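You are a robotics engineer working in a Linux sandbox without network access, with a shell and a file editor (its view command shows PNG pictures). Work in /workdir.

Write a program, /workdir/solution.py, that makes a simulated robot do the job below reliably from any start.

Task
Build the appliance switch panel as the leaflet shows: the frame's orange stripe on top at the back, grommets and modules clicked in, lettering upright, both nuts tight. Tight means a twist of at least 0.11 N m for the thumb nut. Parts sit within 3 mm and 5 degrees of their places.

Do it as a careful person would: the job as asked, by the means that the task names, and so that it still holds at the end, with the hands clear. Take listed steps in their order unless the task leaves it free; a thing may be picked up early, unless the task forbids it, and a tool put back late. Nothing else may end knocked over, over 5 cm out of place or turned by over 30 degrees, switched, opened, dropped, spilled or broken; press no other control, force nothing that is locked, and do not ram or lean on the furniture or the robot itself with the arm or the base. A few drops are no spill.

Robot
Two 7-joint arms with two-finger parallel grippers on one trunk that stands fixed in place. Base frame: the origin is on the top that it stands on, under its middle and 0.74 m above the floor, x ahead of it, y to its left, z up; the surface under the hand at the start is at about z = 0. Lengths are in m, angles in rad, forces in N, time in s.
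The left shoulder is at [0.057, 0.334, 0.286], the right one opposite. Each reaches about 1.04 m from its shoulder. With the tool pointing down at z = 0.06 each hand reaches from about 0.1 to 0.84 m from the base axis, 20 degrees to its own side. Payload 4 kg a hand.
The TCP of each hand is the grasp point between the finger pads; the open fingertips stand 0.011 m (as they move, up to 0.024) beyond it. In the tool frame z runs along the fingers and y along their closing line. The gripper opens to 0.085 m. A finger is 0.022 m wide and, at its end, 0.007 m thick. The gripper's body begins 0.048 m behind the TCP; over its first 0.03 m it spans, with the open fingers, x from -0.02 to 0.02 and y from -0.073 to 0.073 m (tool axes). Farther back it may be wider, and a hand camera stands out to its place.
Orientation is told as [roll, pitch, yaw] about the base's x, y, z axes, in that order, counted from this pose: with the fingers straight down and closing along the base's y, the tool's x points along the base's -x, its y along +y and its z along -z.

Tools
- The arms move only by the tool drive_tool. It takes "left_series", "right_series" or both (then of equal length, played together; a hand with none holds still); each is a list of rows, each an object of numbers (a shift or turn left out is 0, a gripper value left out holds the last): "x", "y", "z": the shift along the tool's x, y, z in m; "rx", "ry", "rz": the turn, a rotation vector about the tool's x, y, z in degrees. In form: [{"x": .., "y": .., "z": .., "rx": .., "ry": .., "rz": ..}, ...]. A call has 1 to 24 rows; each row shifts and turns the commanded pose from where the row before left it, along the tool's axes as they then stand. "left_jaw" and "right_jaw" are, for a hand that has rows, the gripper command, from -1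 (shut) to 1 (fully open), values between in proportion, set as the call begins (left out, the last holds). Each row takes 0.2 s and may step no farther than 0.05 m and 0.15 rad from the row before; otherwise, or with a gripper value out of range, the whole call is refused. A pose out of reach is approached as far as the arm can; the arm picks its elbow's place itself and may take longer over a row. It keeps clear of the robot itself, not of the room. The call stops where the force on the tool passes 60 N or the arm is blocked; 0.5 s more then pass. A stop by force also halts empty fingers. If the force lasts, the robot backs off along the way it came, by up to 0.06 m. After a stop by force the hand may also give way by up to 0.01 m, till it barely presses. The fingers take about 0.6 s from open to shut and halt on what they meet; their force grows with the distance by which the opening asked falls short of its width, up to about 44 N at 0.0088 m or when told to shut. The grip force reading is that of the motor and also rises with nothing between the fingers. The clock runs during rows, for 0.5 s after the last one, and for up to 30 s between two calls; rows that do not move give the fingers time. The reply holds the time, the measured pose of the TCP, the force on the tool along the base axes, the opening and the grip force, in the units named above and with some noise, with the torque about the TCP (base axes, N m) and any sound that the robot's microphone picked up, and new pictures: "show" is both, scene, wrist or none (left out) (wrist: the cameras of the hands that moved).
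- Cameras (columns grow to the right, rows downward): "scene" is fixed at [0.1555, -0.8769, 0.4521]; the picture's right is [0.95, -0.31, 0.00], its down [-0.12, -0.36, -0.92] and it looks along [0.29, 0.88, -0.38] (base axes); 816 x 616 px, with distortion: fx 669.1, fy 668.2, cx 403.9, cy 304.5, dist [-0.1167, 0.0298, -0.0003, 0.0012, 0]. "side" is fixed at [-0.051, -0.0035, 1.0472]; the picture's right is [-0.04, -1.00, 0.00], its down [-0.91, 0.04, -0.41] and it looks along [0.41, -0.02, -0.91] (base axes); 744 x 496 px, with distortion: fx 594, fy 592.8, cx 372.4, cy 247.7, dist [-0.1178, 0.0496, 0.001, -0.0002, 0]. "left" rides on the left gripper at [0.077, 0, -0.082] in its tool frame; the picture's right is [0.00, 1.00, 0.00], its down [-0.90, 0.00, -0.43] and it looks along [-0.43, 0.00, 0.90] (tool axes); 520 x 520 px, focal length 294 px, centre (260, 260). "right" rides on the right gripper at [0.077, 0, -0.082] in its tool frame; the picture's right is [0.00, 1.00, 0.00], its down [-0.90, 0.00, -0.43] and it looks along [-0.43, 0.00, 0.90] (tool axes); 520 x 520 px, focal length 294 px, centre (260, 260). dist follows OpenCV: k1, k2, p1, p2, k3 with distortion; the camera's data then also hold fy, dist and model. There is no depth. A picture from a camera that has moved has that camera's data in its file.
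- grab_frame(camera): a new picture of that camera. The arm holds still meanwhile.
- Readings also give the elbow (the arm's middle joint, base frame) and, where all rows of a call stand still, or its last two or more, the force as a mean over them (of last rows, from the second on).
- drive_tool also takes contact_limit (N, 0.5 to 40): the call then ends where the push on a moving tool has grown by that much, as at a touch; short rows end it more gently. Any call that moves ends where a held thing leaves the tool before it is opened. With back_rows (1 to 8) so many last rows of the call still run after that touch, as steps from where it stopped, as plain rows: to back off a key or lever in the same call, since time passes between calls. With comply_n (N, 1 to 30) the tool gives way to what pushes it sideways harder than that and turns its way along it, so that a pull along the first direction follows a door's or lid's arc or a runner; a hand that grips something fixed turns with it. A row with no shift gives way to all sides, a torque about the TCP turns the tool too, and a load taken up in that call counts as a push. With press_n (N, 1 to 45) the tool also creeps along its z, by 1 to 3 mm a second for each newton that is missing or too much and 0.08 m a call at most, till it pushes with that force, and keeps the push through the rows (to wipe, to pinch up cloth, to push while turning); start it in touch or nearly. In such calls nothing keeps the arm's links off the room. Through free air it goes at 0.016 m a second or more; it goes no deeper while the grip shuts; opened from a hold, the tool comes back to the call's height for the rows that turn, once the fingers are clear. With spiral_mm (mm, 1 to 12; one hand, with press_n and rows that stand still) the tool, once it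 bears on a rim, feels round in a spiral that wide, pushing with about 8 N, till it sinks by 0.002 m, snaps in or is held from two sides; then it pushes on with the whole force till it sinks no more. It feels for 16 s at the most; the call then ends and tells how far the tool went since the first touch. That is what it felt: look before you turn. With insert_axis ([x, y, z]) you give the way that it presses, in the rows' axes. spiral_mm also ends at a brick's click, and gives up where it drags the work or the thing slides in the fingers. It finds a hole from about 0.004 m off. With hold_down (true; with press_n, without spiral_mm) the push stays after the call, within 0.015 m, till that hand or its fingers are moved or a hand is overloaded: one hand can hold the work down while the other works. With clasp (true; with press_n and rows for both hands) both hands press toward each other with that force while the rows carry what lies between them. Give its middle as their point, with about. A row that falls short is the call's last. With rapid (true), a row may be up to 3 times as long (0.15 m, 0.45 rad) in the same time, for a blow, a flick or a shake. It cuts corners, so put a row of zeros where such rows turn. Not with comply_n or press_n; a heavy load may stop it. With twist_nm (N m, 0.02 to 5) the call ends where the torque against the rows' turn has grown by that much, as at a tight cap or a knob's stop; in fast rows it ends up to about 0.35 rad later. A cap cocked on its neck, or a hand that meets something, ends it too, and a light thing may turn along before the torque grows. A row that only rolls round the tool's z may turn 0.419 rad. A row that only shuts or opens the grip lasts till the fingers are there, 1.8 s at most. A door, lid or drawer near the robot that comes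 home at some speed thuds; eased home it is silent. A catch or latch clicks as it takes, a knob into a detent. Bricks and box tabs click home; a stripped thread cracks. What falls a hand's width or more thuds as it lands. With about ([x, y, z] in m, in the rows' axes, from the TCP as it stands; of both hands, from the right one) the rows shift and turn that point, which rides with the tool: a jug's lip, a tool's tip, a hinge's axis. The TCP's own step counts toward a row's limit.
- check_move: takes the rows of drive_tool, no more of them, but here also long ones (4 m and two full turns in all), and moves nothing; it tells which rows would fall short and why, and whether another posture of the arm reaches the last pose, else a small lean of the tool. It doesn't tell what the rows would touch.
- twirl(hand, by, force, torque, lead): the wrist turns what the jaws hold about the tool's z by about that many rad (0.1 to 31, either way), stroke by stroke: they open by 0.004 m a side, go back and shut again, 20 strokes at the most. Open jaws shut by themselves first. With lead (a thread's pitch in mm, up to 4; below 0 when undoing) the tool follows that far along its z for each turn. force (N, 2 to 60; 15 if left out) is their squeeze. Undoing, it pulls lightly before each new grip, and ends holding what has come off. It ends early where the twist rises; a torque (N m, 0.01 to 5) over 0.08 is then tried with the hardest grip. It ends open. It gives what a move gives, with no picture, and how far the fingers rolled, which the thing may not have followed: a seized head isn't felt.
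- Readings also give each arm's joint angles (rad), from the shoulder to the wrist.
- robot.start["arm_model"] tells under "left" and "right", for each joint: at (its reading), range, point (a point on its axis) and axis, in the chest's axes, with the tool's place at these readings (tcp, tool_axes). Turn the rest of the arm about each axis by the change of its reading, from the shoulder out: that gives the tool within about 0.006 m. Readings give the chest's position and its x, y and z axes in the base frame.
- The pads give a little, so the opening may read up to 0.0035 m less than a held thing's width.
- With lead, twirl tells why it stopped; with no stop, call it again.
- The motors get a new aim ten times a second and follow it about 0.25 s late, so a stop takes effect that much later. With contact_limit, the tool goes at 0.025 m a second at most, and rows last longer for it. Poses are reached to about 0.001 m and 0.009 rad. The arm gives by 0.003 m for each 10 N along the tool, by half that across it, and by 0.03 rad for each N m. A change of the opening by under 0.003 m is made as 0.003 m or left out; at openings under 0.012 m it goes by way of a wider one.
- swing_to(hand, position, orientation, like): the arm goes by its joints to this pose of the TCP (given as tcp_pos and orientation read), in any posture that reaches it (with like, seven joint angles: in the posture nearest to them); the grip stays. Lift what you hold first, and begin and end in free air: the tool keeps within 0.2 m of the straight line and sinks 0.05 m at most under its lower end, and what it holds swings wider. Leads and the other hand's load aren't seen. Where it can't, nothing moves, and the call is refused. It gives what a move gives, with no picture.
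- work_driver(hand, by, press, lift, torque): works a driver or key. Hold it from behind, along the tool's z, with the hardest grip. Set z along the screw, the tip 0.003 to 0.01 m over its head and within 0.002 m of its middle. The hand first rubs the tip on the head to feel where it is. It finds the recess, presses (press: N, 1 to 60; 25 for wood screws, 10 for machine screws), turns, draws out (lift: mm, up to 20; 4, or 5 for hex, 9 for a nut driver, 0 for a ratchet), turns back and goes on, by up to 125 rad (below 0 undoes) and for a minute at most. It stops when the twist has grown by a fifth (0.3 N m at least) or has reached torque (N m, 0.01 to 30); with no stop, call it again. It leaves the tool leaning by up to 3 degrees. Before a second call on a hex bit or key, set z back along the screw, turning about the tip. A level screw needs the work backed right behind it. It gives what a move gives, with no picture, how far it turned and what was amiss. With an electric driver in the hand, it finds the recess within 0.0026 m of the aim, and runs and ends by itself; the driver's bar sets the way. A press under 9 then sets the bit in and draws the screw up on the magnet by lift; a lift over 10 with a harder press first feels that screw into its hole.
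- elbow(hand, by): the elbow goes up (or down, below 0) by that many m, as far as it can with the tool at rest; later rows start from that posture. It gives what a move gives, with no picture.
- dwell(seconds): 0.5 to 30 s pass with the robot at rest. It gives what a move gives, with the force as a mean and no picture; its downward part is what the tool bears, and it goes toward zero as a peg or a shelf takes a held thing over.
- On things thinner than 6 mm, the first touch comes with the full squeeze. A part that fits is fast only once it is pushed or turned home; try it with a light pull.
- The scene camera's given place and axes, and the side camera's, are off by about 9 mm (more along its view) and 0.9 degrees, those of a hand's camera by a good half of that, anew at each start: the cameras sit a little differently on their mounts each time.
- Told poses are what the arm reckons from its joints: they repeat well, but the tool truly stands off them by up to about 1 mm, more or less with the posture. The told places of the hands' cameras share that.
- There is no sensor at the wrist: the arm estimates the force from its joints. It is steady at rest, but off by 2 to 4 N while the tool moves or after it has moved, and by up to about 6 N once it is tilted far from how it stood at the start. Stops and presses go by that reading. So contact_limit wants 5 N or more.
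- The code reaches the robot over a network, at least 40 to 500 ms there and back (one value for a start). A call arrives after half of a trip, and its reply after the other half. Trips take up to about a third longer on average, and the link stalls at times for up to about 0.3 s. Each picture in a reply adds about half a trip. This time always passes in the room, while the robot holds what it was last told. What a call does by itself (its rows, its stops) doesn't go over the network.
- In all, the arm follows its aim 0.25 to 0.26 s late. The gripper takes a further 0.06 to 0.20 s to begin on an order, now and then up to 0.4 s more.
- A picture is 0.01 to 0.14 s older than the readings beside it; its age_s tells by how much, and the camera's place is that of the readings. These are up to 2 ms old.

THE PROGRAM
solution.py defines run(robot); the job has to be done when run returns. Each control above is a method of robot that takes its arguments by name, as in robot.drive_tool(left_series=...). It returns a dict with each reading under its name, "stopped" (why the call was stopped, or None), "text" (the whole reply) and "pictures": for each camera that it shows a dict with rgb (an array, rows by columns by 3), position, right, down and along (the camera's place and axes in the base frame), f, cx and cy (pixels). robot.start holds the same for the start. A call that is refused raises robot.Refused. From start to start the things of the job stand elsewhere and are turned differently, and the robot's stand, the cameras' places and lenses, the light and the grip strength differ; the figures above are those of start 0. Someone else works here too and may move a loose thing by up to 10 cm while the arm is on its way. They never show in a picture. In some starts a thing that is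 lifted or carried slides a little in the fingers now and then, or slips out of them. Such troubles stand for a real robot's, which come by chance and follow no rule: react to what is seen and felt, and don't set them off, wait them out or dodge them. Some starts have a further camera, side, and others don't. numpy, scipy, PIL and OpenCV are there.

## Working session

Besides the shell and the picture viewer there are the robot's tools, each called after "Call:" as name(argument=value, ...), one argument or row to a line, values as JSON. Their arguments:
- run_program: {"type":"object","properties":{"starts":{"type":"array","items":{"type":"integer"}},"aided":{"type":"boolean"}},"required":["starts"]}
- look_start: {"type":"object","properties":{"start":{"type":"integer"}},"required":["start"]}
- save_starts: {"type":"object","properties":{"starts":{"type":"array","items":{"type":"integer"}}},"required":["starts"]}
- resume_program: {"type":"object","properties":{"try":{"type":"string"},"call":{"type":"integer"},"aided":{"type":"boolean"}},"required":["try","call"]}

Start 0 reads:
time: 0.0
left_tcp_pos: [0.4028, 0.2206, 0.366]
left_orientation: [-0.001, -0.002, -0.002]
left_contact_force: [0.0, 0.0, 0.0]
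left_wrist_torque: [0.0, 0.0, 0.0]
left_gripper_width: 0.0852
left_grip_force: 0.1
left_joint angles: [-0.675, 0.367, -1.382, 1.524, 0.36, 1.545, 2.44]
left_elbow: [0.167, 0.429, 0.6811]
right_tcp_pos: [0.4414, -0.1295, 0.32]
right_orientation: [0.0, 0.0, 0.0]
right_contact_force: [0.0, 0.0, 0.0]
right_wrist_torque: [0.0, 0.0, 0.0]
right_gripper_width: 0.0852
right_grip_force: 0.1
right_joint angles: [0.026, 0.365, -0.663, 1.449, 0.225, 1.405, 2.447]
right_elbow: [0.2069, -0.3329, 0.68]
chest position: [0.0002, 0.0001, 0.2859]
chest axes: [[1.0, 0.0004, 0.0], [-0.0004, 1.0, 0.0], [0.0, 0.0, 1.0]]
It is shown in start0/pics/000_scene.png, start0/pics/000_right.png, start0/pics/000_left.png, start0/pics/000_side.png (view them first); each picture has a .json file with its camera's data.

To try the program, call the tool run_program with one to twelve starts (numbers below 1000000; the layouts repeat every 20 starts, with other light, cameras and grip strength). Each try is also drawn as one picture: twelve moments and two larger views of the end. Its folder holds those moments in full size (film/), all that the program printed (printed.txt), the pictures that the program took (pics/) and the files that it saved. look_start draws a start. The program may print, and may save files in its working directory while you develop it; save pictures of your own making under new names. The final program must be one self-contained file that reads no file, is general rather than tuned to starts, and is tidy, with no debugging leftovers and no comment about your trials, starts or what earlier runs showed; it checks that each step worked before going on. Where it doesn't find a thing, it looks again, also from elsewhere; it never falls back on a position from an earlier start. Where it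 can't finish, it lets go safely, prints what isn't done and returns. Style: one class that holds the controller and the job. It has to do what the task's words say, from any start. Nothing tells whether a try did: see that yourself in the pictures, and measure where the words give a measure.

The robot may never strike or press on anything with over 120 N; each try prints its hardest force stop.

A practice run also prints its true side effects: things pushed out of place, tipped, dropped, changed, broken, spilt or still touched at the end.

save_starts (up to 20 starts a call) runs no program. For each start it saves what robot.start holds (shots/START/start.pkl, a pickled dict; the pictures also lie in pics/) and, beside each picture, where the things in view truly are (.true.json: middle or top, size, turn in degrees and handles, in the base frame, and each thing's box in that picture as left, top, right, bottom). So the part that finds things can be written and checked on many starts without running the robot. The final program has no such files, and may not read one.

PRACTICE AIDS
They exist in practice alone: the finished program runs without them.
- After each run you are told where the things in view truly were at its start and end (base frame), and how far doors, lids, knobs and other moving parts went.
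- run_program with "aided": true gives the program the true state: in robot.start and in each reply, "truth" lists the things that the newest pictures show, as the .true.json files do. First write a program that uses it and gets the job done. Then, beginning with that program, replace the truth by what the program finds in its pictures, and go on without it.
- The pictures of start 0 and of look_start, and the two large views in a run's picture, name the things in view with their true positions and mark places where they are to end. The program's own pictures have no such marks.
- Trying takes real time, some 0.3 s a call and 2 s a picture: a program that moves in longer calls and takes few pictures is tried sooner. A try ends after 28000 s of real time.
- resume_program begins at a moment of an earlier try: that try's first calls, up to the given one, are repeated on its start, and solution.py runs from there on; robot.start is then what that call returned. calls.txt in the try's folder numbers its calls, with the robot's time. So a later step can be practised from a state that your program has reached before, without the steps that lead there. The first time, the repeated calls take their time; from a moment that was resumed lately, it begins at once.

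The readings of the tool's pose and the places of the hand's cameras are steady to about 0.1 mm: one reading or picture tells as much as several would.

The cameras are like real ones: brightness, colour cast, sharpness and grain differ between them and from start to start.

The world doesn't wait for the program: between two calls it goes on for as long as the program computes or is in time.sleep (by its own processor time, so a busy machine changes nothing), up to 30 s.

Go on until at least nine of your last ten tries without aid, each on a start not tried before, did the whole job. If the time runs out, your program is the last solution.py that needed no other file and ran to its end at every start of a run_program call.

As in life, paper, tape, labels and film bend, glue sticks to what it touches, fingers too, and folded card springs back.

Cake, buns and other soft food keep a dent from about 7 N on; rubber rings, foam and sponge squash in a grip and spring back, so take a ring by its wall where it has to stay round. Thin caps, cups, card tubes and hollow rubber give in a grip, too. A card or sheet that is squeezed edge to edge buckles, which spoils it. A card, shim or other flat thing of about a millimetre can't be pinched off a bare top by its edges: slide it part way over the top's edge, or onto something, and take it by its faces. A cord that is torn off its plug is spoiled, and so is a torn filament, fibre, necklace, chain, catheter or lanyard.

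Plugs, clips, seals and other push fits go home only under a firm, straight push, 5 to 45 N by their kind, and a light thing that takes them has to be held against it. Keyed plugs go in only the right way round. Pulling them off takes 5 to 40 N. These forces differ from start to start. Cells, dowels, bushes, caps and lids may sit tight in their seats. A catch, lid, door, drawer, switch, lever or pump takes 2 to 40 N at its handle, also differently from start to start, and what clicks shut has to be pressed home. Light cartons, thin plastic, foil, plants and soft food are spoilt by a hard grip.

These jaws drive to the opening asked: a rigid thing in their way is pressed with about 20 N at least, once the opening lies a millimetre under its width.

```bash
cd /workdir; ls -laR . | head -60; cat start0/pics/*.json; nproc; free -g; python3 -V; pip list 2>/dev/null
```

```text
.:
total 16
drwxr-xr-x  4 agent agent 4096 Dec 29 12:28 .
drwxr-xr-x 22 root  root  4096 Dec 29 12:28 ..
drwxr-xr-x  2 agent agent 4096 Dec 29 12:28 pics
drwxr-xr-x  3 agent agent 4096 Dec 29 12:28 start0

./pics:
total 8
drwxr-xr-x 2 agent agent 4096 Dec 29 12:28 .
drwxr-xr-x 4 agent agent 4096 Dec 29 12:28 ..

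./start0:
total 12
drwxr-xr-x 3 agent agent 4096 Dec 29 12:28 .
drwxr-xr-x 4 agent agent 4096 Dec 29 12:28 ..
drwxr-xr-x 2 agent agent 4096 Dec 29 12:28 pics

./start0/pics:
total 1892
drwxr-xr-x 2 agent agent   4096 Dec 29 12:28 .
drwxr-xr-x 3 agent agent   4096 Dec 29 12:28 ..
-rw-r--r-- 1 agent agent    195 Jan  1  1970 000_left.json
-rw-r--r-- 1 agent agent 322912 Jan  1  1970 000_left.png
-rw-r--r-- 1 agent agent    193 Jan  1  1970 000_right.json
-rw-r--r-- 1 agent agent 412160 Jan  1  1970 000_right.png
-rw-r--r-- 1 agent agent    276 Jan  1  1970 000_scene.json
-rw-r--r-- 1 agent agent 672599 Jan  1  1970 000_scene.png
-rw-r--r-- 1 agent agent    278 Jan  1  1970 000_side.json
-rw-r--r-- 1 agent agent 497309 Jan  1  1970 000_side.png
{"position": [0.3259, 0.2213, 0.4472], "right": [0.001, 1.0, -0.0017], "down": [0.9025, -0.0003, 0.4307], "along": [0.4307, -0.002, -0.9025], "f": 293.5, "cx": 260.0, "cy": 260.0, "age_s": 0.111}{"position": [0.3634, -0.1293, 0.4015], "right": [0.0, 1.0, 0.0013], "down": [0.9028, -0.0006, 0.4301], "along": [0.4301, 0.0012, -0.9028], "f": 293.5, "cx": 260.0, "cy": 260.0, "age_s": 0.138}{"position": [0.1555, -0.8769, 0.4521], "right": [0.9499, -0.3126, 0.0], "down": [-0.119, -0.3615, -0.9247], "along": [0.2891, 0.8784, -0.3806], "f": 669.1, "cx": 403.9, "cy": 304.5, "fy": 668.2, "dist": [-0.1167, 0.0298, -0.0003, 0.0012, 0], "model": "radial", "age_s": 0.14}{"position": [-0.051, -0.0035, 1.0472], "right": [-0.0421, -0.9991, 0.0], "down": [-0.9125, 0.0384, -0.4072], "along": [0.4068, -0.0171, -0.9133], "f": 594.0, "cx": 372.4, "cy": 247.7, "fy": 592.8, "dist": [-0.1178, 0.0496, 0.001, -0.0002, 0], "model": "radial", "age_s": 0.109}2
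               total        used        free      shared  buff/cache   available
Mem:               3           0           3           0           0           3
Swap:              0           0           0
Python 3.13.15
```

View /workdir/start0/pics/000_scene.png

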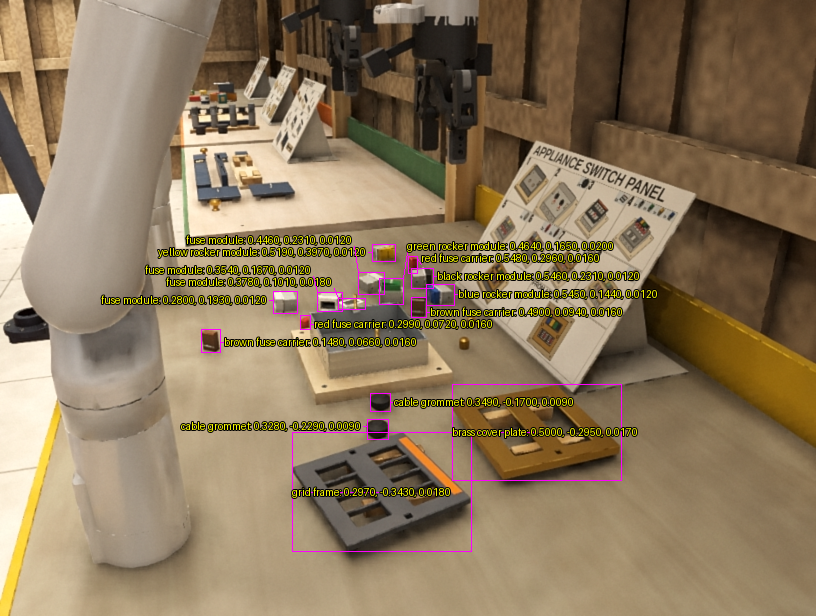

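View /workdir/start0/pics/000_right.png

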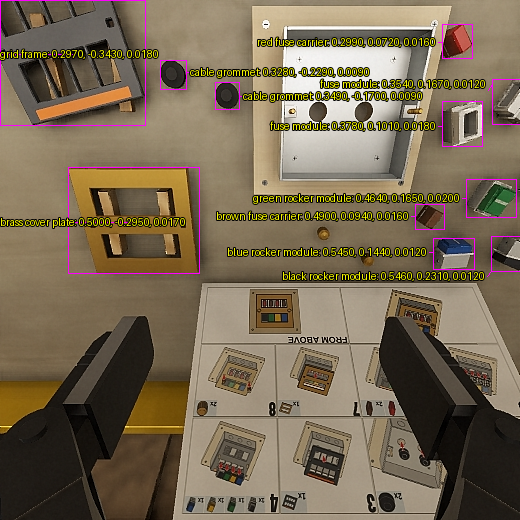

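View /workdir/start0/pics/000_left.png

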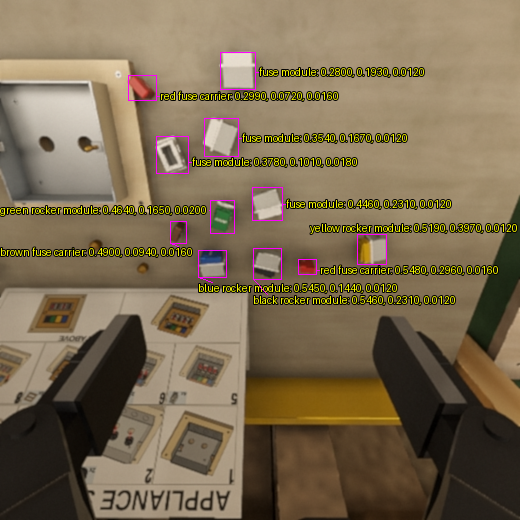

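View /workdir/start0/pics/000_side.png

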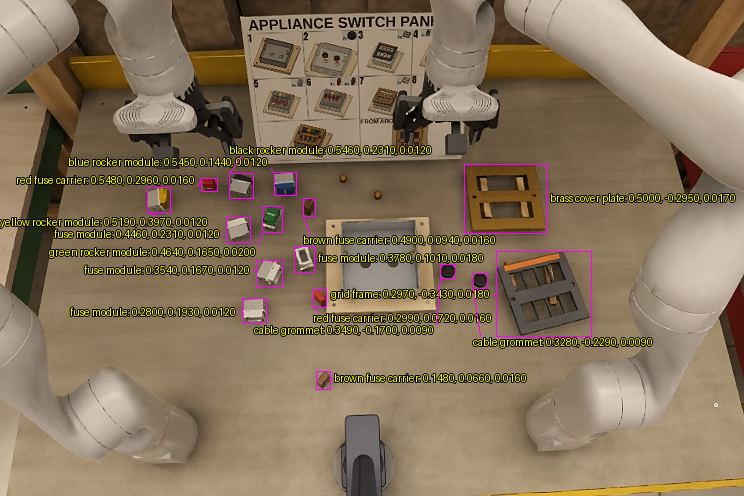

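Call:
save_starts(
  starts=[0,1,2,3,4,5,6,7,8,9,10,11,12,13,14,15,16,17,18,19],
)

```text
shots/0: start.pkl, pics/000_scene.true.json, pics/000_right.true.json, pics/000_left.true.json, pics/000_side.true.json
shots/1: start.pkl, pics/000_scene.true.json, pics/000_right.true.json, pics/000_left.true.json, pics/000_side.true.json
shots/2: start.pkl, pics/000_scene.true.json, pics/000_right.true.json, pics/000_left.true.json, pics/000_side.true.json
shots/3: start.pkl, pics/000_scene.true.json, pics/000_right.true.json, pics/000_left.true.json, pics/000_side.true.json
shots/4: start.pkl, pics/000_scene.true.json, pics/000_right.true.json, pics/000_left.true.json, pics/000_side.true.json
shots/5: start.pkl, pics/000_scene.true.json, pics/000_right.true.json, pics/000_left.true.json, pics/000_side.true.json
shots/6: start.pkl, pics/000_scene.true.json, pics/000_right.true.json, pics/000_left.true.json, pics/000_side.true.json
shots/7: start.pkl, pics/000_scene.true.json, pics/000_right.true.json, pics/000_left.true.json, pics/000_side.true.json
shots/8: start.pkl, pics/000_scene.true.json, pics/000_right.true.json, pics/000_left.true.json, pics/000_side.true.json
shots/9: start.pkl, pics/000_scene.true.json, pics/000_right.true.json, pics/000_left.true.json, pics/000_side.true.json
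shots/10: start.pkl, pics/000_scene.true.json, pics/000_right.true.json, pics/000_left.true.json, pics/000_side.true.json
shots/11: start.pkl, pics/000_scene.true.json, pics/000_right.true.json, pics/000_left.true.json, pics/000_side.true.json
shots/12: start.pkl, pics/000_scene.true.json, pics/000_right.true.json, pics/000_left.true.json, pics/000_side.true.json
shots/13: start.pkl, pics/000_scene.true.json, pics/000_right.true.json, pics/000_left.true.json, pics/000_side.true.json
shots/14: start.pkl, pics/000_scene.true.json, pics/000_right.true.json, pics/000_left.true.json, pics/000_side.true.json
shots/15: start.pkl, pics/000_scene.true.json, pics/000_right.true.json, pics/000_left.true.json, pics/000_side.true.json
shots/16: start.pkl, pics/000_scene.true.json, pics/000_right.true.json, pics/000_left.true.json, pics/000_side.true.json
shots/17: start.pkl, pics/000_scene.true.json, pics/000_right.true.json, pics/000_left.true.json, pics/000_side.true.json
shots/18: start.pkl, pics/000_scene.true.json, pics/000_right.true.json, pics/000_left.true.json, pics/000_side.true.json
shots/19: start.pkl, pics/000_scene.true.json, pics/000_right.true.json, pics/000_left.true.json, pics/000_side.true.json
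```

```bash
cd /workdir; ls -la shots/0 shots/0/pics; cat shots/0/pics/000_side.true.json; python3 -c "
import pickle
d=pickle.load(open('shots/0/start.pkl','rb'))
for k,v in d.items():
    if k=='pictures':
        for c,p in v.items(): print(c,{a:(b if a!='rgb' else b.shape) for a,b in p.items()})
    else: print(k,v)
"; python3 -c "
import numpy, scipy, cv2, PIL; print(numpy.__version__, scipy.__version__, cv2.__version__, PIL.__version__)"; which gcc g++ cc; python3 -c "help('modules')" 2>/dev/null | head -80
```

```text
shots/0:
total 4156
drwxr-xr-x  3 agent agent    4096 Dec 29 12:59 .
drwxr-xr-x 22 agent agent    4096 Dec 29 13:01 ..
drwxr-xr-x  2 agent agent    4096 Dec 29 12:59 pics
-rw-r--r--  1 agent agent 4242736 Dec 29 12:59 start.pkl

shots/0/pics:
total 1872
drwxr-xr-x 2 agent agent   4096 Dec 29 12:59 .
drwxr-xr-x 3 agent agent   4096 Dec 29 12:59 ..
-rw-r--r-- 1 agent agent    195 Jan  1  1970 000_left.json
-rw-r--r-- 1 agent agent 311149 Jan  1  1970 000_left.png
-rw-r--r-- 1 agent agent   2697 Jan  1  1970 000_left.true.json
-rw-r--r-- 1 agent agent    193 Jan  1  1970 000_right.json
-rw-r--r-- 1 agent agent 403554 Jan  1  1970 000_right.png
-rw-r--r-- 1 agent agent   2689 Jan  1  1970 000_right.true.json
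-rw-r--r-- 1 agent agent    276 Jan  1  1970 000_scene.json
-rw-r--r-- 1 agent agent 674345 Jan  1  1970 000_scene.png
-rw-r--r-- 1 agent agent   2845 Jan  1  1970 000_scene.true.json
-rw-r--r-- 1 agent agent    278 Jan  1  1970 000_side.json
-rw-r--r-- 1 agent agent 483073 Jan  1  1970 000_side.png
-rw-r--r-- 1 agent agent   2845 Jan  1  1970 000_side.true.json
{"time_s": 0.0, "things": [{"name": "grid frame", "centre": [0.297, -0.343, 0.018], "size": [0.137, 0.137, 0.008], "yaw": -78.0, "tilt": 0, "foot_top_z": [0.014, 0.022], "box": [496, 251, 591, 336]}, {"name": "brown fuse carrier", "centre": [0.148, 0.066, 0.016], "size": [0.012, 0.024, 0.031], "yaw": 52.0, "tilt": 0, "foot_top_z": [0.0, 0.031], "box": [316, 371, 330, 389]}, {"name": "red fuse carrier", "centre": [0.299, 0.072, 0.016], "size": [0.012, 0.024, 0.031], "yaw": 131.0, "tilt": 0, "foot_top_z": [0.0, 0.031], "box": [313, 289, 326, 307]}, {"name": "brown fuse carrier", "centre": [0.49, 0.094, 0.016], "size": [0.012, 0.024, 0.031], "yaw": 65.0, "tilt": 0, "foot_top_z": [0.0, 0.031], "box": [303, 198, 315, 216]}, {"name": "red fuse carrier", "centre": [0.548, 0.296, 0.016], "size": [0.012, 0.024, 0.031], "yaw": -3.0, "tilt": 0, "foot_top_z": [0.0, 0.031], "box": [201, 178, 217, 191]}, {"name": "brass cover plate", "centre": [0.5, -0.295, 0.017], "size": [0.146, 0.146, 0.011], "yaw": -90.0, "tilt": 0, "foot_top_z": [0.012, 0.023], "box": [464, 164, 546, 233]}, {"name": "cable grommet", "centre": [0.349, -0.17, 0.009], "size": [0.026, 0.026, 0.018], "yaw": -145.0, "tilt": 0, "foot_top_z": [0.0, 0.018], "box": [440, 264, 455, 278]}, {"name": "cable grommet", "centre": [0.328, -0.229, 0.009], "size": [0.026, 0.026, 0.018], "yaw": 110.0, "tilt": 0, "foot_top_z": [0.0, 0.018], "box": [473, 273, 487, 288]}, {"name":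 "blue rocker module", "centre": [0.545, 0.144, 0.012], "size": [0.025, 0.042, 0.04], "yaw": 5.0, "tilt": 86, "foot_top_z": [-0.002, 0.026], "box": [274, 172, 296, 195]}, {"name": "fuse module", "centre": [0.378, 0.101, 0.018], "size": [0.025, 0.042, 0.036], "yaw": -72.0, "tilt": 0, "foot_top_z": [0.0, 0.036], "box": [294, 246, 314, 272]}, {"name": "yellow rocker module", "centre": [0.519, 0.397, 0.012], "size": [0.025, 0.042, 0.04], "yaw": 102.0, "tilt": 86, "foot_top_z": [-0.002, 0.026], "box": [147, 187, 170, 212]}, {"name": "fuse module", "centre": [0.354, 0.167, 0.012], "size": [0.025, 0.042, 0.036], "yaw": 67.0, "tilt": 86, "foot_top_z": [-0.002, 0.026], "box": [256, 260, 282, 286]}, {"name": "green rocker module", "centre": [0.464, 0.165, 0.02], "size": [0.025, 0.042, 0.04], "yaw": -109.0, "tilt": 0, "foot_top_z": [0.0, 0.041], "box": [262, 206, 282, 232]}, {"name": "fuse module", "centre": [0.28, 0.193, 0.012], "size": [0.025, 0.042, 0.036], "yaw": 1.0, "tilt": 86, "foot_top_z": [-0.002, 0.026], "box": [242, 298, 266, 322]}, {"name": "black rocker module", "centre": [0.546, 0.231, 0.012], "size": [0.025, 0.042, 0.04], "yaw": 165.0, "tilt": 86, "foot_top_z": [-0.002, 0.026], "box": [229, 173, 253, 198]}, {"name": "fuse module", "centre": [0.446, 0.231, 0.012], "size": [0.025, 0.042, 0.036], "yaw": -164.0, "tilt": 86, "foot_top_z": [-0.002, 0.026], "box": [226, 217, 250, 242]}]}stopped None
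text time: 0.0
left_tcp_pos: [0.4028, 0.2206, 0.366]
left_orientation: [-0.001, -0.002, -0.002]
left_contact_force: [0.0, 0.0, 0.0]
left_wrist_torque: [0.0, 0.0, 0.0]
left_gripper_width: 0.0852
left_grip_force: 0.1
left_joint angles: [-0.675, 0.367, -1.382, 1.524, 0.36, 1.545, 2.44]
left_elbow: [0.167, 0.429, 0.6811]
right_tcp_pos: [0.4414, -0.1295, 0.32]
right_orientation: [0.0, 0.0, 0.0]
right_contact_force: [0.0, 0.0, 0.0]
right_wrist_torque: [0.0, 0.0, 0.0]
right_gripper_width: 0.0852
right_grip_force: 0.1
right_joint angles: [0.026, 0.365, -0.663, 1.449, 0.225, 1.405, 2.447]
right_elbow: [0.2069, -0.3329, 0.68]
chest position: [0.0002, 0.0001, 0.2859]
chest axes: [[1.0, 0.0004, 0.0], [-0.0004, 1.0, 0.0], [0.0, 0.0, 1.0]]
time 0.0
left_tcp_pos [0.4028, 0.2206, 0.366]
left_orientation [-0.001, -0.002, -0.002]
left_contact_force [0.0, 0.0, 0.0]
left_wrist_torque [0.0, 0.0, 0.0]
left_gripper_width 0.0852
left_grip_force 0.1
left_joint angles [-0.675, 0.367, -1.382, 1.524, 0.36, 1.545, 2.44]
left_elbow [0.167, 0.429, 0.6811]
right_tcp_pos [0.4414, -0.1295, 0.32]
right_orientation [0.0, 0.0, 0.0]
right_contact_force [0.0, 0.0, 0.0]
right_wrist_torque [0.0, 0.0, 0.0]
right_gripper_width 0.0852
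right_grip_force 0.1
right_joint angles [0.026, 0.365, -0.663, 1.449, 0.225, 1.405, 2.447]
right_elbow [0.2069, -0.3329, 0.68]
chest position [0.0002, 0.0001, 0.2859]
chest axes [[1.0, 0.0004, 0.0], [-0.0004, 1.0, 0.0], [0.0, 0.0, 1.0]]
scene {'position': array([ 0.1555, -0.8769,  0.4521]), 'right': array([ 0.9499, -0.3126,  0.    ]), 'down': array([-0.119 , -0.3615, -0.9247]), 'along': array([ 0.2891,  0.8784, -0.3806]), 'f': 669.1, 'cx': 403.9, 'cy': 304.5, 'fy': 668.2, 'dist': array([-0.1167,  0.0298, -0.0003,  0.0012,  0.    ]), 'model': 'radial', 'age_s': 0.14, 'rgb': (616, 816, 3)}
right {'position': array([ 0.3634, -0.1293,  0.4015]), 'right': array([0.    , 1.    , 0.0013]), 'down': array([ 9.028e-01, -6.000e-04,  4.301e-01]), 'along': array([ 0.4301,  0.0012, -0.9028]), 'f': 293.5, 'cx': 260.0, 'cy': 260.0, 'age_s': 0.138, 'rgb': (520, 520, 3)}
left {'position': array([0.3259, 0.2213, 0.4472]), 'right': array([ 0.001 ,  1.    , -0.0017]), 'down': array([ 9.025e-01, -3.000e-04,  4.307e-01]), 'along': array([ 0.4307, -0.002 , -0.9025]), 'f': 293.5, 'cx': 260.0, 'cy': 260.0, 'age_s': 0.111, 'rgb': (520, 520, 3)}
side {'position': array([-0.051 , -0.0035,  1.0472]), 'right': array([-0.0421, -0.9991,  0.    ]), 'down': array([-0.9125,  0.0384, -0.4072]), 'along': array([ 0.4068, -0.0171, -0.9133]), 'f': 594.0, 'cx': 372.4, 'cy': 247.7, 'fy': 592.8, 'dist': array([-0.1178,  0.0496,  0.001 , -0.0002,  0.    ]), 'model': 'radial', 'age_s': 0.109, 'rgb': (496, 744, 3)}
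arm_model {'left': {'at': [-0.67579, 0.36739, -1.38282, 1.5242, 0.35971, 1.54462, 2.44067], 'range': [[-3.05433, 3.05433], [-2.19911, 2.19911], [-3.05433, 3.05433], [0.03491, 2.53073], [-3.05433, 3.05433], [-2.04204, 2.04204], [-3.05433, 3.05433]], 'point': [[0.06, 0.33, -0.1283], [0.0566, 0.3342, 0.0], [0.1116, 0.3864, 0.1964], [0.1667, 0.4291, 0.395], [0.3219, 0.2898, 0.3923], [0.4026, 0.2213, 0.3898], [0.4027, 0.2207, 0.2224]], 'axis': [[0.0, 0.0, -1.0], [-0.6255, 0.7802, 0.0], [0.2802, 0.2247, 0.9333], [0.5984, 0.7194, -0.3528], [0.7629, -0.6461, -0.0235], [0.6463, 0.7631, -0.001], [0.0013, -0.0024, -1.0]], 'slides': [False, False, False, False, False, False, False], 'tcp': [0.4029, 0.2204, 0.0803], 'tool_axes': [[-1.0, 0.0018, -0.0013], [0.0018, 1.0, -0.0024], [0.0013, -0.0024, -1.0]]}, 'right': {'at': [0.02548, 0.36547, -0.66305, 1.44793, 0.2248, 1.40447, 2.44748], 'range': [[-3.05433, 3.05433], [-2.19911, 2.19911], [-3.05433, 3.05433], [0.03491, 2.53073], [-3.05433, 3.05433], [-2.04204, 2.04204], [-3.05433, 3.05433]], 'point': [[0.06, -0.33, -0.1283], [0.0601, -0.3354, 0.0], [0.1355, -0.3398, 0.1965], [0.2068, -0.333, 0.3944], [0.3611, -0.1967, 0.3614], [0.4414, -0.1298, 0.3439], [0.4413, -0.1296, 0.1765]], 'axis': [[0.0, 0.0, 1.0], [-0.0254, 0.9997, 0.0], [-0.3572, -0.0091, -0.934], [-0.5947, 0.7732, 0.22], [-0.7585, -0.6304, 0.165], [-0.6391, 0.7691, 0.0001], [-0.0004, -0.0004, 1.0]], 'slides': [False, False, False, False, False, False, False], 'tcp': [0.4414, -0.1295, 0.0344], 'tool_axes': [[-1.0, 0.0008, -0.0004], [0.0008, 1.0, 0.0004], [0.0004, 0.0004, -1.0]]}}
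2.3.5 1.16.1 4.12.0 12.3.0

Please wait a moment while I gather a list of all available modules...

OpenGL              _stat               fcntl               readline
PIL                 _statistics         filecmp             reprlib
__future__          _string             fileinput           resource
__hello__           _strptime           fnmatch             rlcompleter
__phello__          _struct             fractions           robot_link
_abc                _suggestions        fsspec              runpy
_aix_support        _symtable           ftplib              sched
_android_support    _sysconfig          functools           scipy
_apple_support      _sysconfigdata__linux_x86_64-linux-gnu gc                  secrets
_ast                _testbuffer         genericpath         select
_asyncio            _testcapi           getopt              selectors
_bisect             _testclinic         getpass             shelve
_blake2             _testclinic_limited gettext             shlex
_bz2                _testexternalinspection glfw                shutil
_codecs             _testimportmultiple glob                signal
_codecs_cn          _testinternalcapi   graphlib            site
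_codecs_hk          _testlimitedcapi    grp                 smtplib
_codecs_iso2022     _testmultiphase     gzip                socket
_codecs_jp          _testsinglephase    hashlib             socketserver
_codecs_kr          _thread             heapq               sqlite3
_codecs_tw          _threading_local    hmac                sre_compile
_collections        _tokenize           html                sre_constants
_collections_abc    _tracemalloc        http                sre_parse
_colorize           _typing             idlelib             ssl
_compat_pickle      _uuid               imaplib             stat
_compression        _warnings           importlib           statistics
_contextvars        _weakref            importlib_resources string
_csv                _weakrefset         inspect             stringprep
_ctypes             _xxtestfuzz         io                  struct
_ctypes_test        _zoneinfo           ipaddress           subprocess
_curses             abc                 itertools           symtable
_curses_panel       absl                json                sys
_datetime           antigravity         keyword             sysconfig
_dbm                argparse            linecache           syslog
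_decimal            array               locale              tabnanny
_elementtree        ast                 logging             tarfile
_functools          asyncio             lzma                tempfile
_gdbm               atexit              mailbox             termios
_hashlib            base64              marshal             test
_heapq              bdb                 math                textwrap
_imp                binascii            mimetypes           this
_interpchannels     bisect              mmap                threading
_interpqueues       builtins            modulefinder        time
_interpreters       bz2                 mujoco              timeit
_io                 cProfile            multiprocessing     tkinter
_ios_support        calendar            netrc               token
_json               cmath               ntpath              tokenize
_locale             cmd                 nturl2path          tomllib
_lsprof             code                numbers             trace
_lzma               codecs              numpy               traceback
_markupbase         codeop              opcode              tracemalloc
_md5                collections         operator            tty
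_multibytecodec     colorsys            optparse            turtle
_multiprocessing    compileall          os                  turtledemo
_opcode             concurrent          pathlib             types
_opcode_metadata    configparser        pdb                 typing
_operator           contextlib          pickle              typing_extensions
_osx_support        contextvars         pickletools         unicodedata
_pickle             copy                pkgutil             unittest
_posixshmem         copyreg             platform            urllib
_posixsubprocess    csv                 plistlib            uuid
_py_abc             ctypes              poplib              venv
_pydatetime         curses              posix               warnings
_pydecimal          cv2                 posixpath           wave
_pyio               dataclasses         pprint              weakref
_pylong             datetime            profile             webbrowser
_pyrepl             dbm                 pstats              wsgiref
_queue              decimal             pty                 xml
_random             difflib             pwd                 xmlrpc
_sha1               dis                 py_compile          xxlimited
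_sha2               doctest             pyclbr              xxlimited_35
_sha3               email               pydoc               xxsubtype
_signal             encodings           pydoc_data          zipapp
_sitebuiltins       ensurepip           pyexpat             zipfile
_socket             enum                queue               zipimport
_sqlite3            errno               quopri              zipp
_sre                etils               random              zlibwhich: no gcc in (/usr/local/sbin:/usr/local/bin:/usr/sbin:/usr/bin:/sbin:/bin)
which: no g++ in (/usr/local/sbin:/usr/local/bin:/usr/sbin:/usr/bin:/sbin:/bin)
which: no cc in (/usr/local/sbin:/usr/local/bin:/usr/sbin:/usr/bin:/sbin:/bin)
```

```bash
cd /workdir; mkdir -p tools view; cat > tools/montage.py <<'E'
import sys, numpy as np, cv2
def montage(ims, cols, size=None, labels=None):
    if size: ims=[cv2.resize(i,size,interpolation=cv2.INTER_AREA if i.shape[1]>size[0] else cv2.INTER_CUBIC) for i in ims]
    h=max(i.shape[0] for i in ims); w=max(i.shape[1] for i in ims)
    rows=(len(ims)+cols-1)//cols
    out=np.zeros((rows*h,cols*w,3),np.uint8)
    for k,i in enumerate(ims):
        i=i.copy()
        if labels: cv2.putText(i,str(labels[k]),(5,18),cv2.FONT_HERSHEY_SIMPLEX,0.55,(0,255,0),2)
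        out[k//cols*h:k//cols*h+i.shape[0],k%cols*w:k%cols*w+i.shape[1]]=i
    return out
E
python3 - <<'E'
import sys; sys.path.insert(0,'tools')
from montage import *
import os
for a in range(0,20,10):
    ims=[cv2.imread(f'shots/{s}/pics/000_side.png') for s in range(a,a+10)]
    cv2.imwrite(f'view/side{a}.png',montage(ims,3,(660,440),list(range(a,a+10))))
import json
for s in range(20):
    th={}
    for c in ['scene','side','left','right']:
        for t in json.load(open(f'shots/{s}/pics/000_{c}.true.json'))['things']:
            th[(t['name'],tuple(t['centre']))]=t
    print('start',s,len(th))
    for k,t in sorted(th.items()):
        print('   ',t['name'][:14].ljust(14),t['centre'],t['yaw'],t['tilt'], t['size'] if s<3 else '')
    if s>3: break
E
```

```text
start 0 16
    black rocker m [0.546, 0.231, 0.012] 165.0 86 [0.025, 0.042, 0.04]
    blue rocker mo [0.545, 0.144, 0.012] 5.0 86 [0.025, 0.042, 0.04]
    brass cover pl [0.5, -0.295, 0.017] -90.0 0 [0.146, 0.146, 0.011]
    brown fuse car [0.148, 0.066, 0.016] 52.0 0 [0.012, 0.024, 0.031]
    brown fuse car [0.49, 0.094, 0.016] 65.0 0 [0.012, 0.024, 0.031]
    cable grommet  [0.328, -0.229, 0.009] 110.0 0 [0.026, 0.026, 0.018]
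    cable grommet  [0.349, -0.17, 0.009] -145.0 0 [0.026, 0.026, 0.018]
    fuse module    [0.28, 0.193, 0.012] 1.0 86 [0.025, 0.042, 0.036]
    fuse module    [0.354, 0.167, 0.012] 67.0 86 [0.025, 0.042, 0.036]
    fuse module    [0.378, 0.101, 0.018] -72.0 0 [0.025, 0.042, 0.036]
    fuse module    [0.446, 0.231, 0.012] -164.0 86 [0.025, 0.042, 0.036]
    green rocker m [0.464, 0.165, 0.02] -109.0 0 [0.025, 0.042, 0.04]
    grid frame     [0.297, -0.343, 0.018] -78.0 0 [0.137, 0.137, 0.008]
    red fuse carri [0.299, 0.072, 0.016] 131.0 0 [0.012, 0.024, 0.031]
    red fuse carri [0.548, 0.296, 0.016] -3.0 0 [0.012, 0.024, 0.031]
    yellow rocker  [0.519, 0.397, 0.012] 102.0 86 [0.025, 0.042, 0.04]
start 1 16
    black rocker m [0.46, 0.379, 0.02] -121.0 0 [0.025, 0.042, 0.04]
    blue rocker mo [0.476, 0.271, 0.02] -107.0 0 [0.025, 0.042, 0.04]
    brass cover pl [0.515, -0.2, 0.017] -81.0 0 [0.146, 0.146, 0.011]
    brown fuse car [0.385, 0.44, 0.016] -49.0 0 [0.012, 0.024, 0.031]
    brown fuse car [0.509, 0.086, 0.016] 150.0 0 [0.012, 0.024, 0.031]
    cable grommet  [0.281, -0.1, 0.009] -95.0 0 [0.026, 0.026, 0.018]
    cable grommet  [0.393, -0.12, 0.009] 22.0 0 [0.026, 0.026, 0.018]
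    fuse module    [0.312, 0.269, 0.018] -90.0 0 [0.025, 0.042, 0.036]
    fuse module    [0.327, 0.225, 0.018] -94.0 0 [0.025, 0.042, 0.036]
    fuse module    [0.332, 0.345, 0.012] -77.0 86 [0.025, 0.042, 0.036]
    fuse module    [0.5, 0.5, 0.012] 47.0 86 [0.025, 0.042, 0.036]
    green rocker m [0.492, 0.207, 0.012] -115.0 86 [0.025, 0.042, 0.04]
    grid frame     [0.219, -0.233, 0.012] -74.0 6 [0.137, 0.137, 0.008]
    red fuse carri [0.179, 0.035, 0.016] 65.0 0 [0.012, 0.024, 0.031]
    red fuse carri [0.44, 0.329, 0.016] -73.0 0 [0.012, 0.024, 0.031]
    yellow rocker  [0.546, 0.401, 0.012] 156.0 86 [0.025, 0.042, 0.04]
start 2 16
    black rocker m [0.412, 0.315, 0.012] 17.0 86 [0.025, 0.042, 0.04]
    blue rocker mo [0.442, 0.143, 0.012] 87.0 86 [0.025, 0.042, 0.04]
    brass cover pl [0.401, -0.193, 0.017] -93.0 0 [0.146, 0.146, 0.011]
    brown fuse car [0.139, 0.288, 0.016] 55.0 0 [0.012, 0.024, 0.031]
    brown fuse car [0.376, 0.099, 0.016] 35.0 0 [0.012, 0.024, 0.031]
    cable grommet  [0.168, -0.099, 0.009] 15.0 0 [0.026, 0.026, 0.018]
    cable grommet  [0.245, -0.13, 0.009] 24.0 0 [0.026, 0.026, 0.018]
    fuse module    [0.247, 0.283, 0.012] 10.0 86 [0.025, 0.042, 0.036]
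    fuse module    [0.324, 0.317, 0.012] 147.0 86 [0.025, 0.042, 0.036]
    fuse module    [0.327, 0.195, 0.012] 19.0 86 [0.025, 0.042, 0.036]
    fuse module    [0.349, 0.413, 0.012] 53.0 86 [0.025, 0.042, 0.036]
    green rocker m [0.401, 0.209, 0.012] 9.0 86 [0.025, 0.042, 0.04]
    grid frame     [0.225, -0.238, 0.018] -85.0 0 [0.137, 0.137, 0.008]
    red fuse carri [0.189, 0.51, 0.016] -94.0 0 [0.012, 0.024, 0.031]
    red fuse carri [0.465, 0.23, 0.016] -32.0 0 [0.012, 0.024, 0.031]
    yellow rocker  [0.448, 0.426, 0.012] 67.0 86 [0.025, 0.042, 0.04]
start 3 16
    black rocker m [0.428, 0.319, 0.02] -125.0 0 
    blue rocker mo [0.441, 0.215, 0.012] 18.0 86 
    brass cover pl [0.455, -0.246, 0.017] -91.0 0 
    brown fuse car [0.488, 0.343, 0.016] -74.0 0 
    brown fuse car [0.531, 0.234, 0.016] -56.0 0 
    cable grommet  [0.208, -0.162, 0.009] -146.0 0 
    cable grommet  [0.314, -0.146, 0.009] -59.0 0 
    fuse module    [0.233, 0.254, 0.012] 9.0 86 
    fuse module    [0.255, 0.184, 0.012] 138.0 86 
    fuse module    [0.326, 0.222, 0.012] 133.0 86 
    fuse module    [0.357, 0.322, 0.012] -51.0 86 
    green rocker m [0.428, 0.145, 0.02] -82.0 0 
    grid frame     [0.226, -0.289, 0.018] -89.0 0 
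    red fuse carri [0.197, 0.405, 0.016] 9.0 0 
    red fuse carri [0.449, 0.059, 0.016] 19.0 0 
    yellow rocker  [0.374, 0.405, 0.012] 166.0 86 
start 4 16
    black rocker m [0.545, 0.34, 0.02] -107.0 0 
    blue rocker mo [0.507, 0.253, 0.02] -68.0 0 
    brass cover pl [0.492, -0.192, 0.017] -89.0 0 
    brown fuse car [0.215, 0.212, 0.016] 106.0 0 
    brown fuse car [0.218, -0.043, 0.016] -138.0 0 
    cable grommet  [0.167, 0.007, 0.009] 87.0 0 
    cable grommet  [0.521, -0.049, 0.009] -178.0 0 
    fuse module    [0.351, 0.399, 0.012] -1.0 86 
    fuse module    [0.369, 0.278, 0.018] -100.0 0 
    fuse module    [0.399, 0.221, 0.018] -88.0 0 
    fuse module    [0.451, 0.37, 0.012] 87.0 86 
    green rocker m [0.472, 0.185, 0.012] 23.0 86 
    grid frame     [0.287, -0.204, 0.018] -92.0 0 
    red fuse carri [0.26, 0.186, 0.016] -176.0 0 
    red fuse carri [0.477, 0.311, 0.016] -117.0 0 
    yellow rocker  [0.43, 0.461, 0.012] -93.0 86 
```

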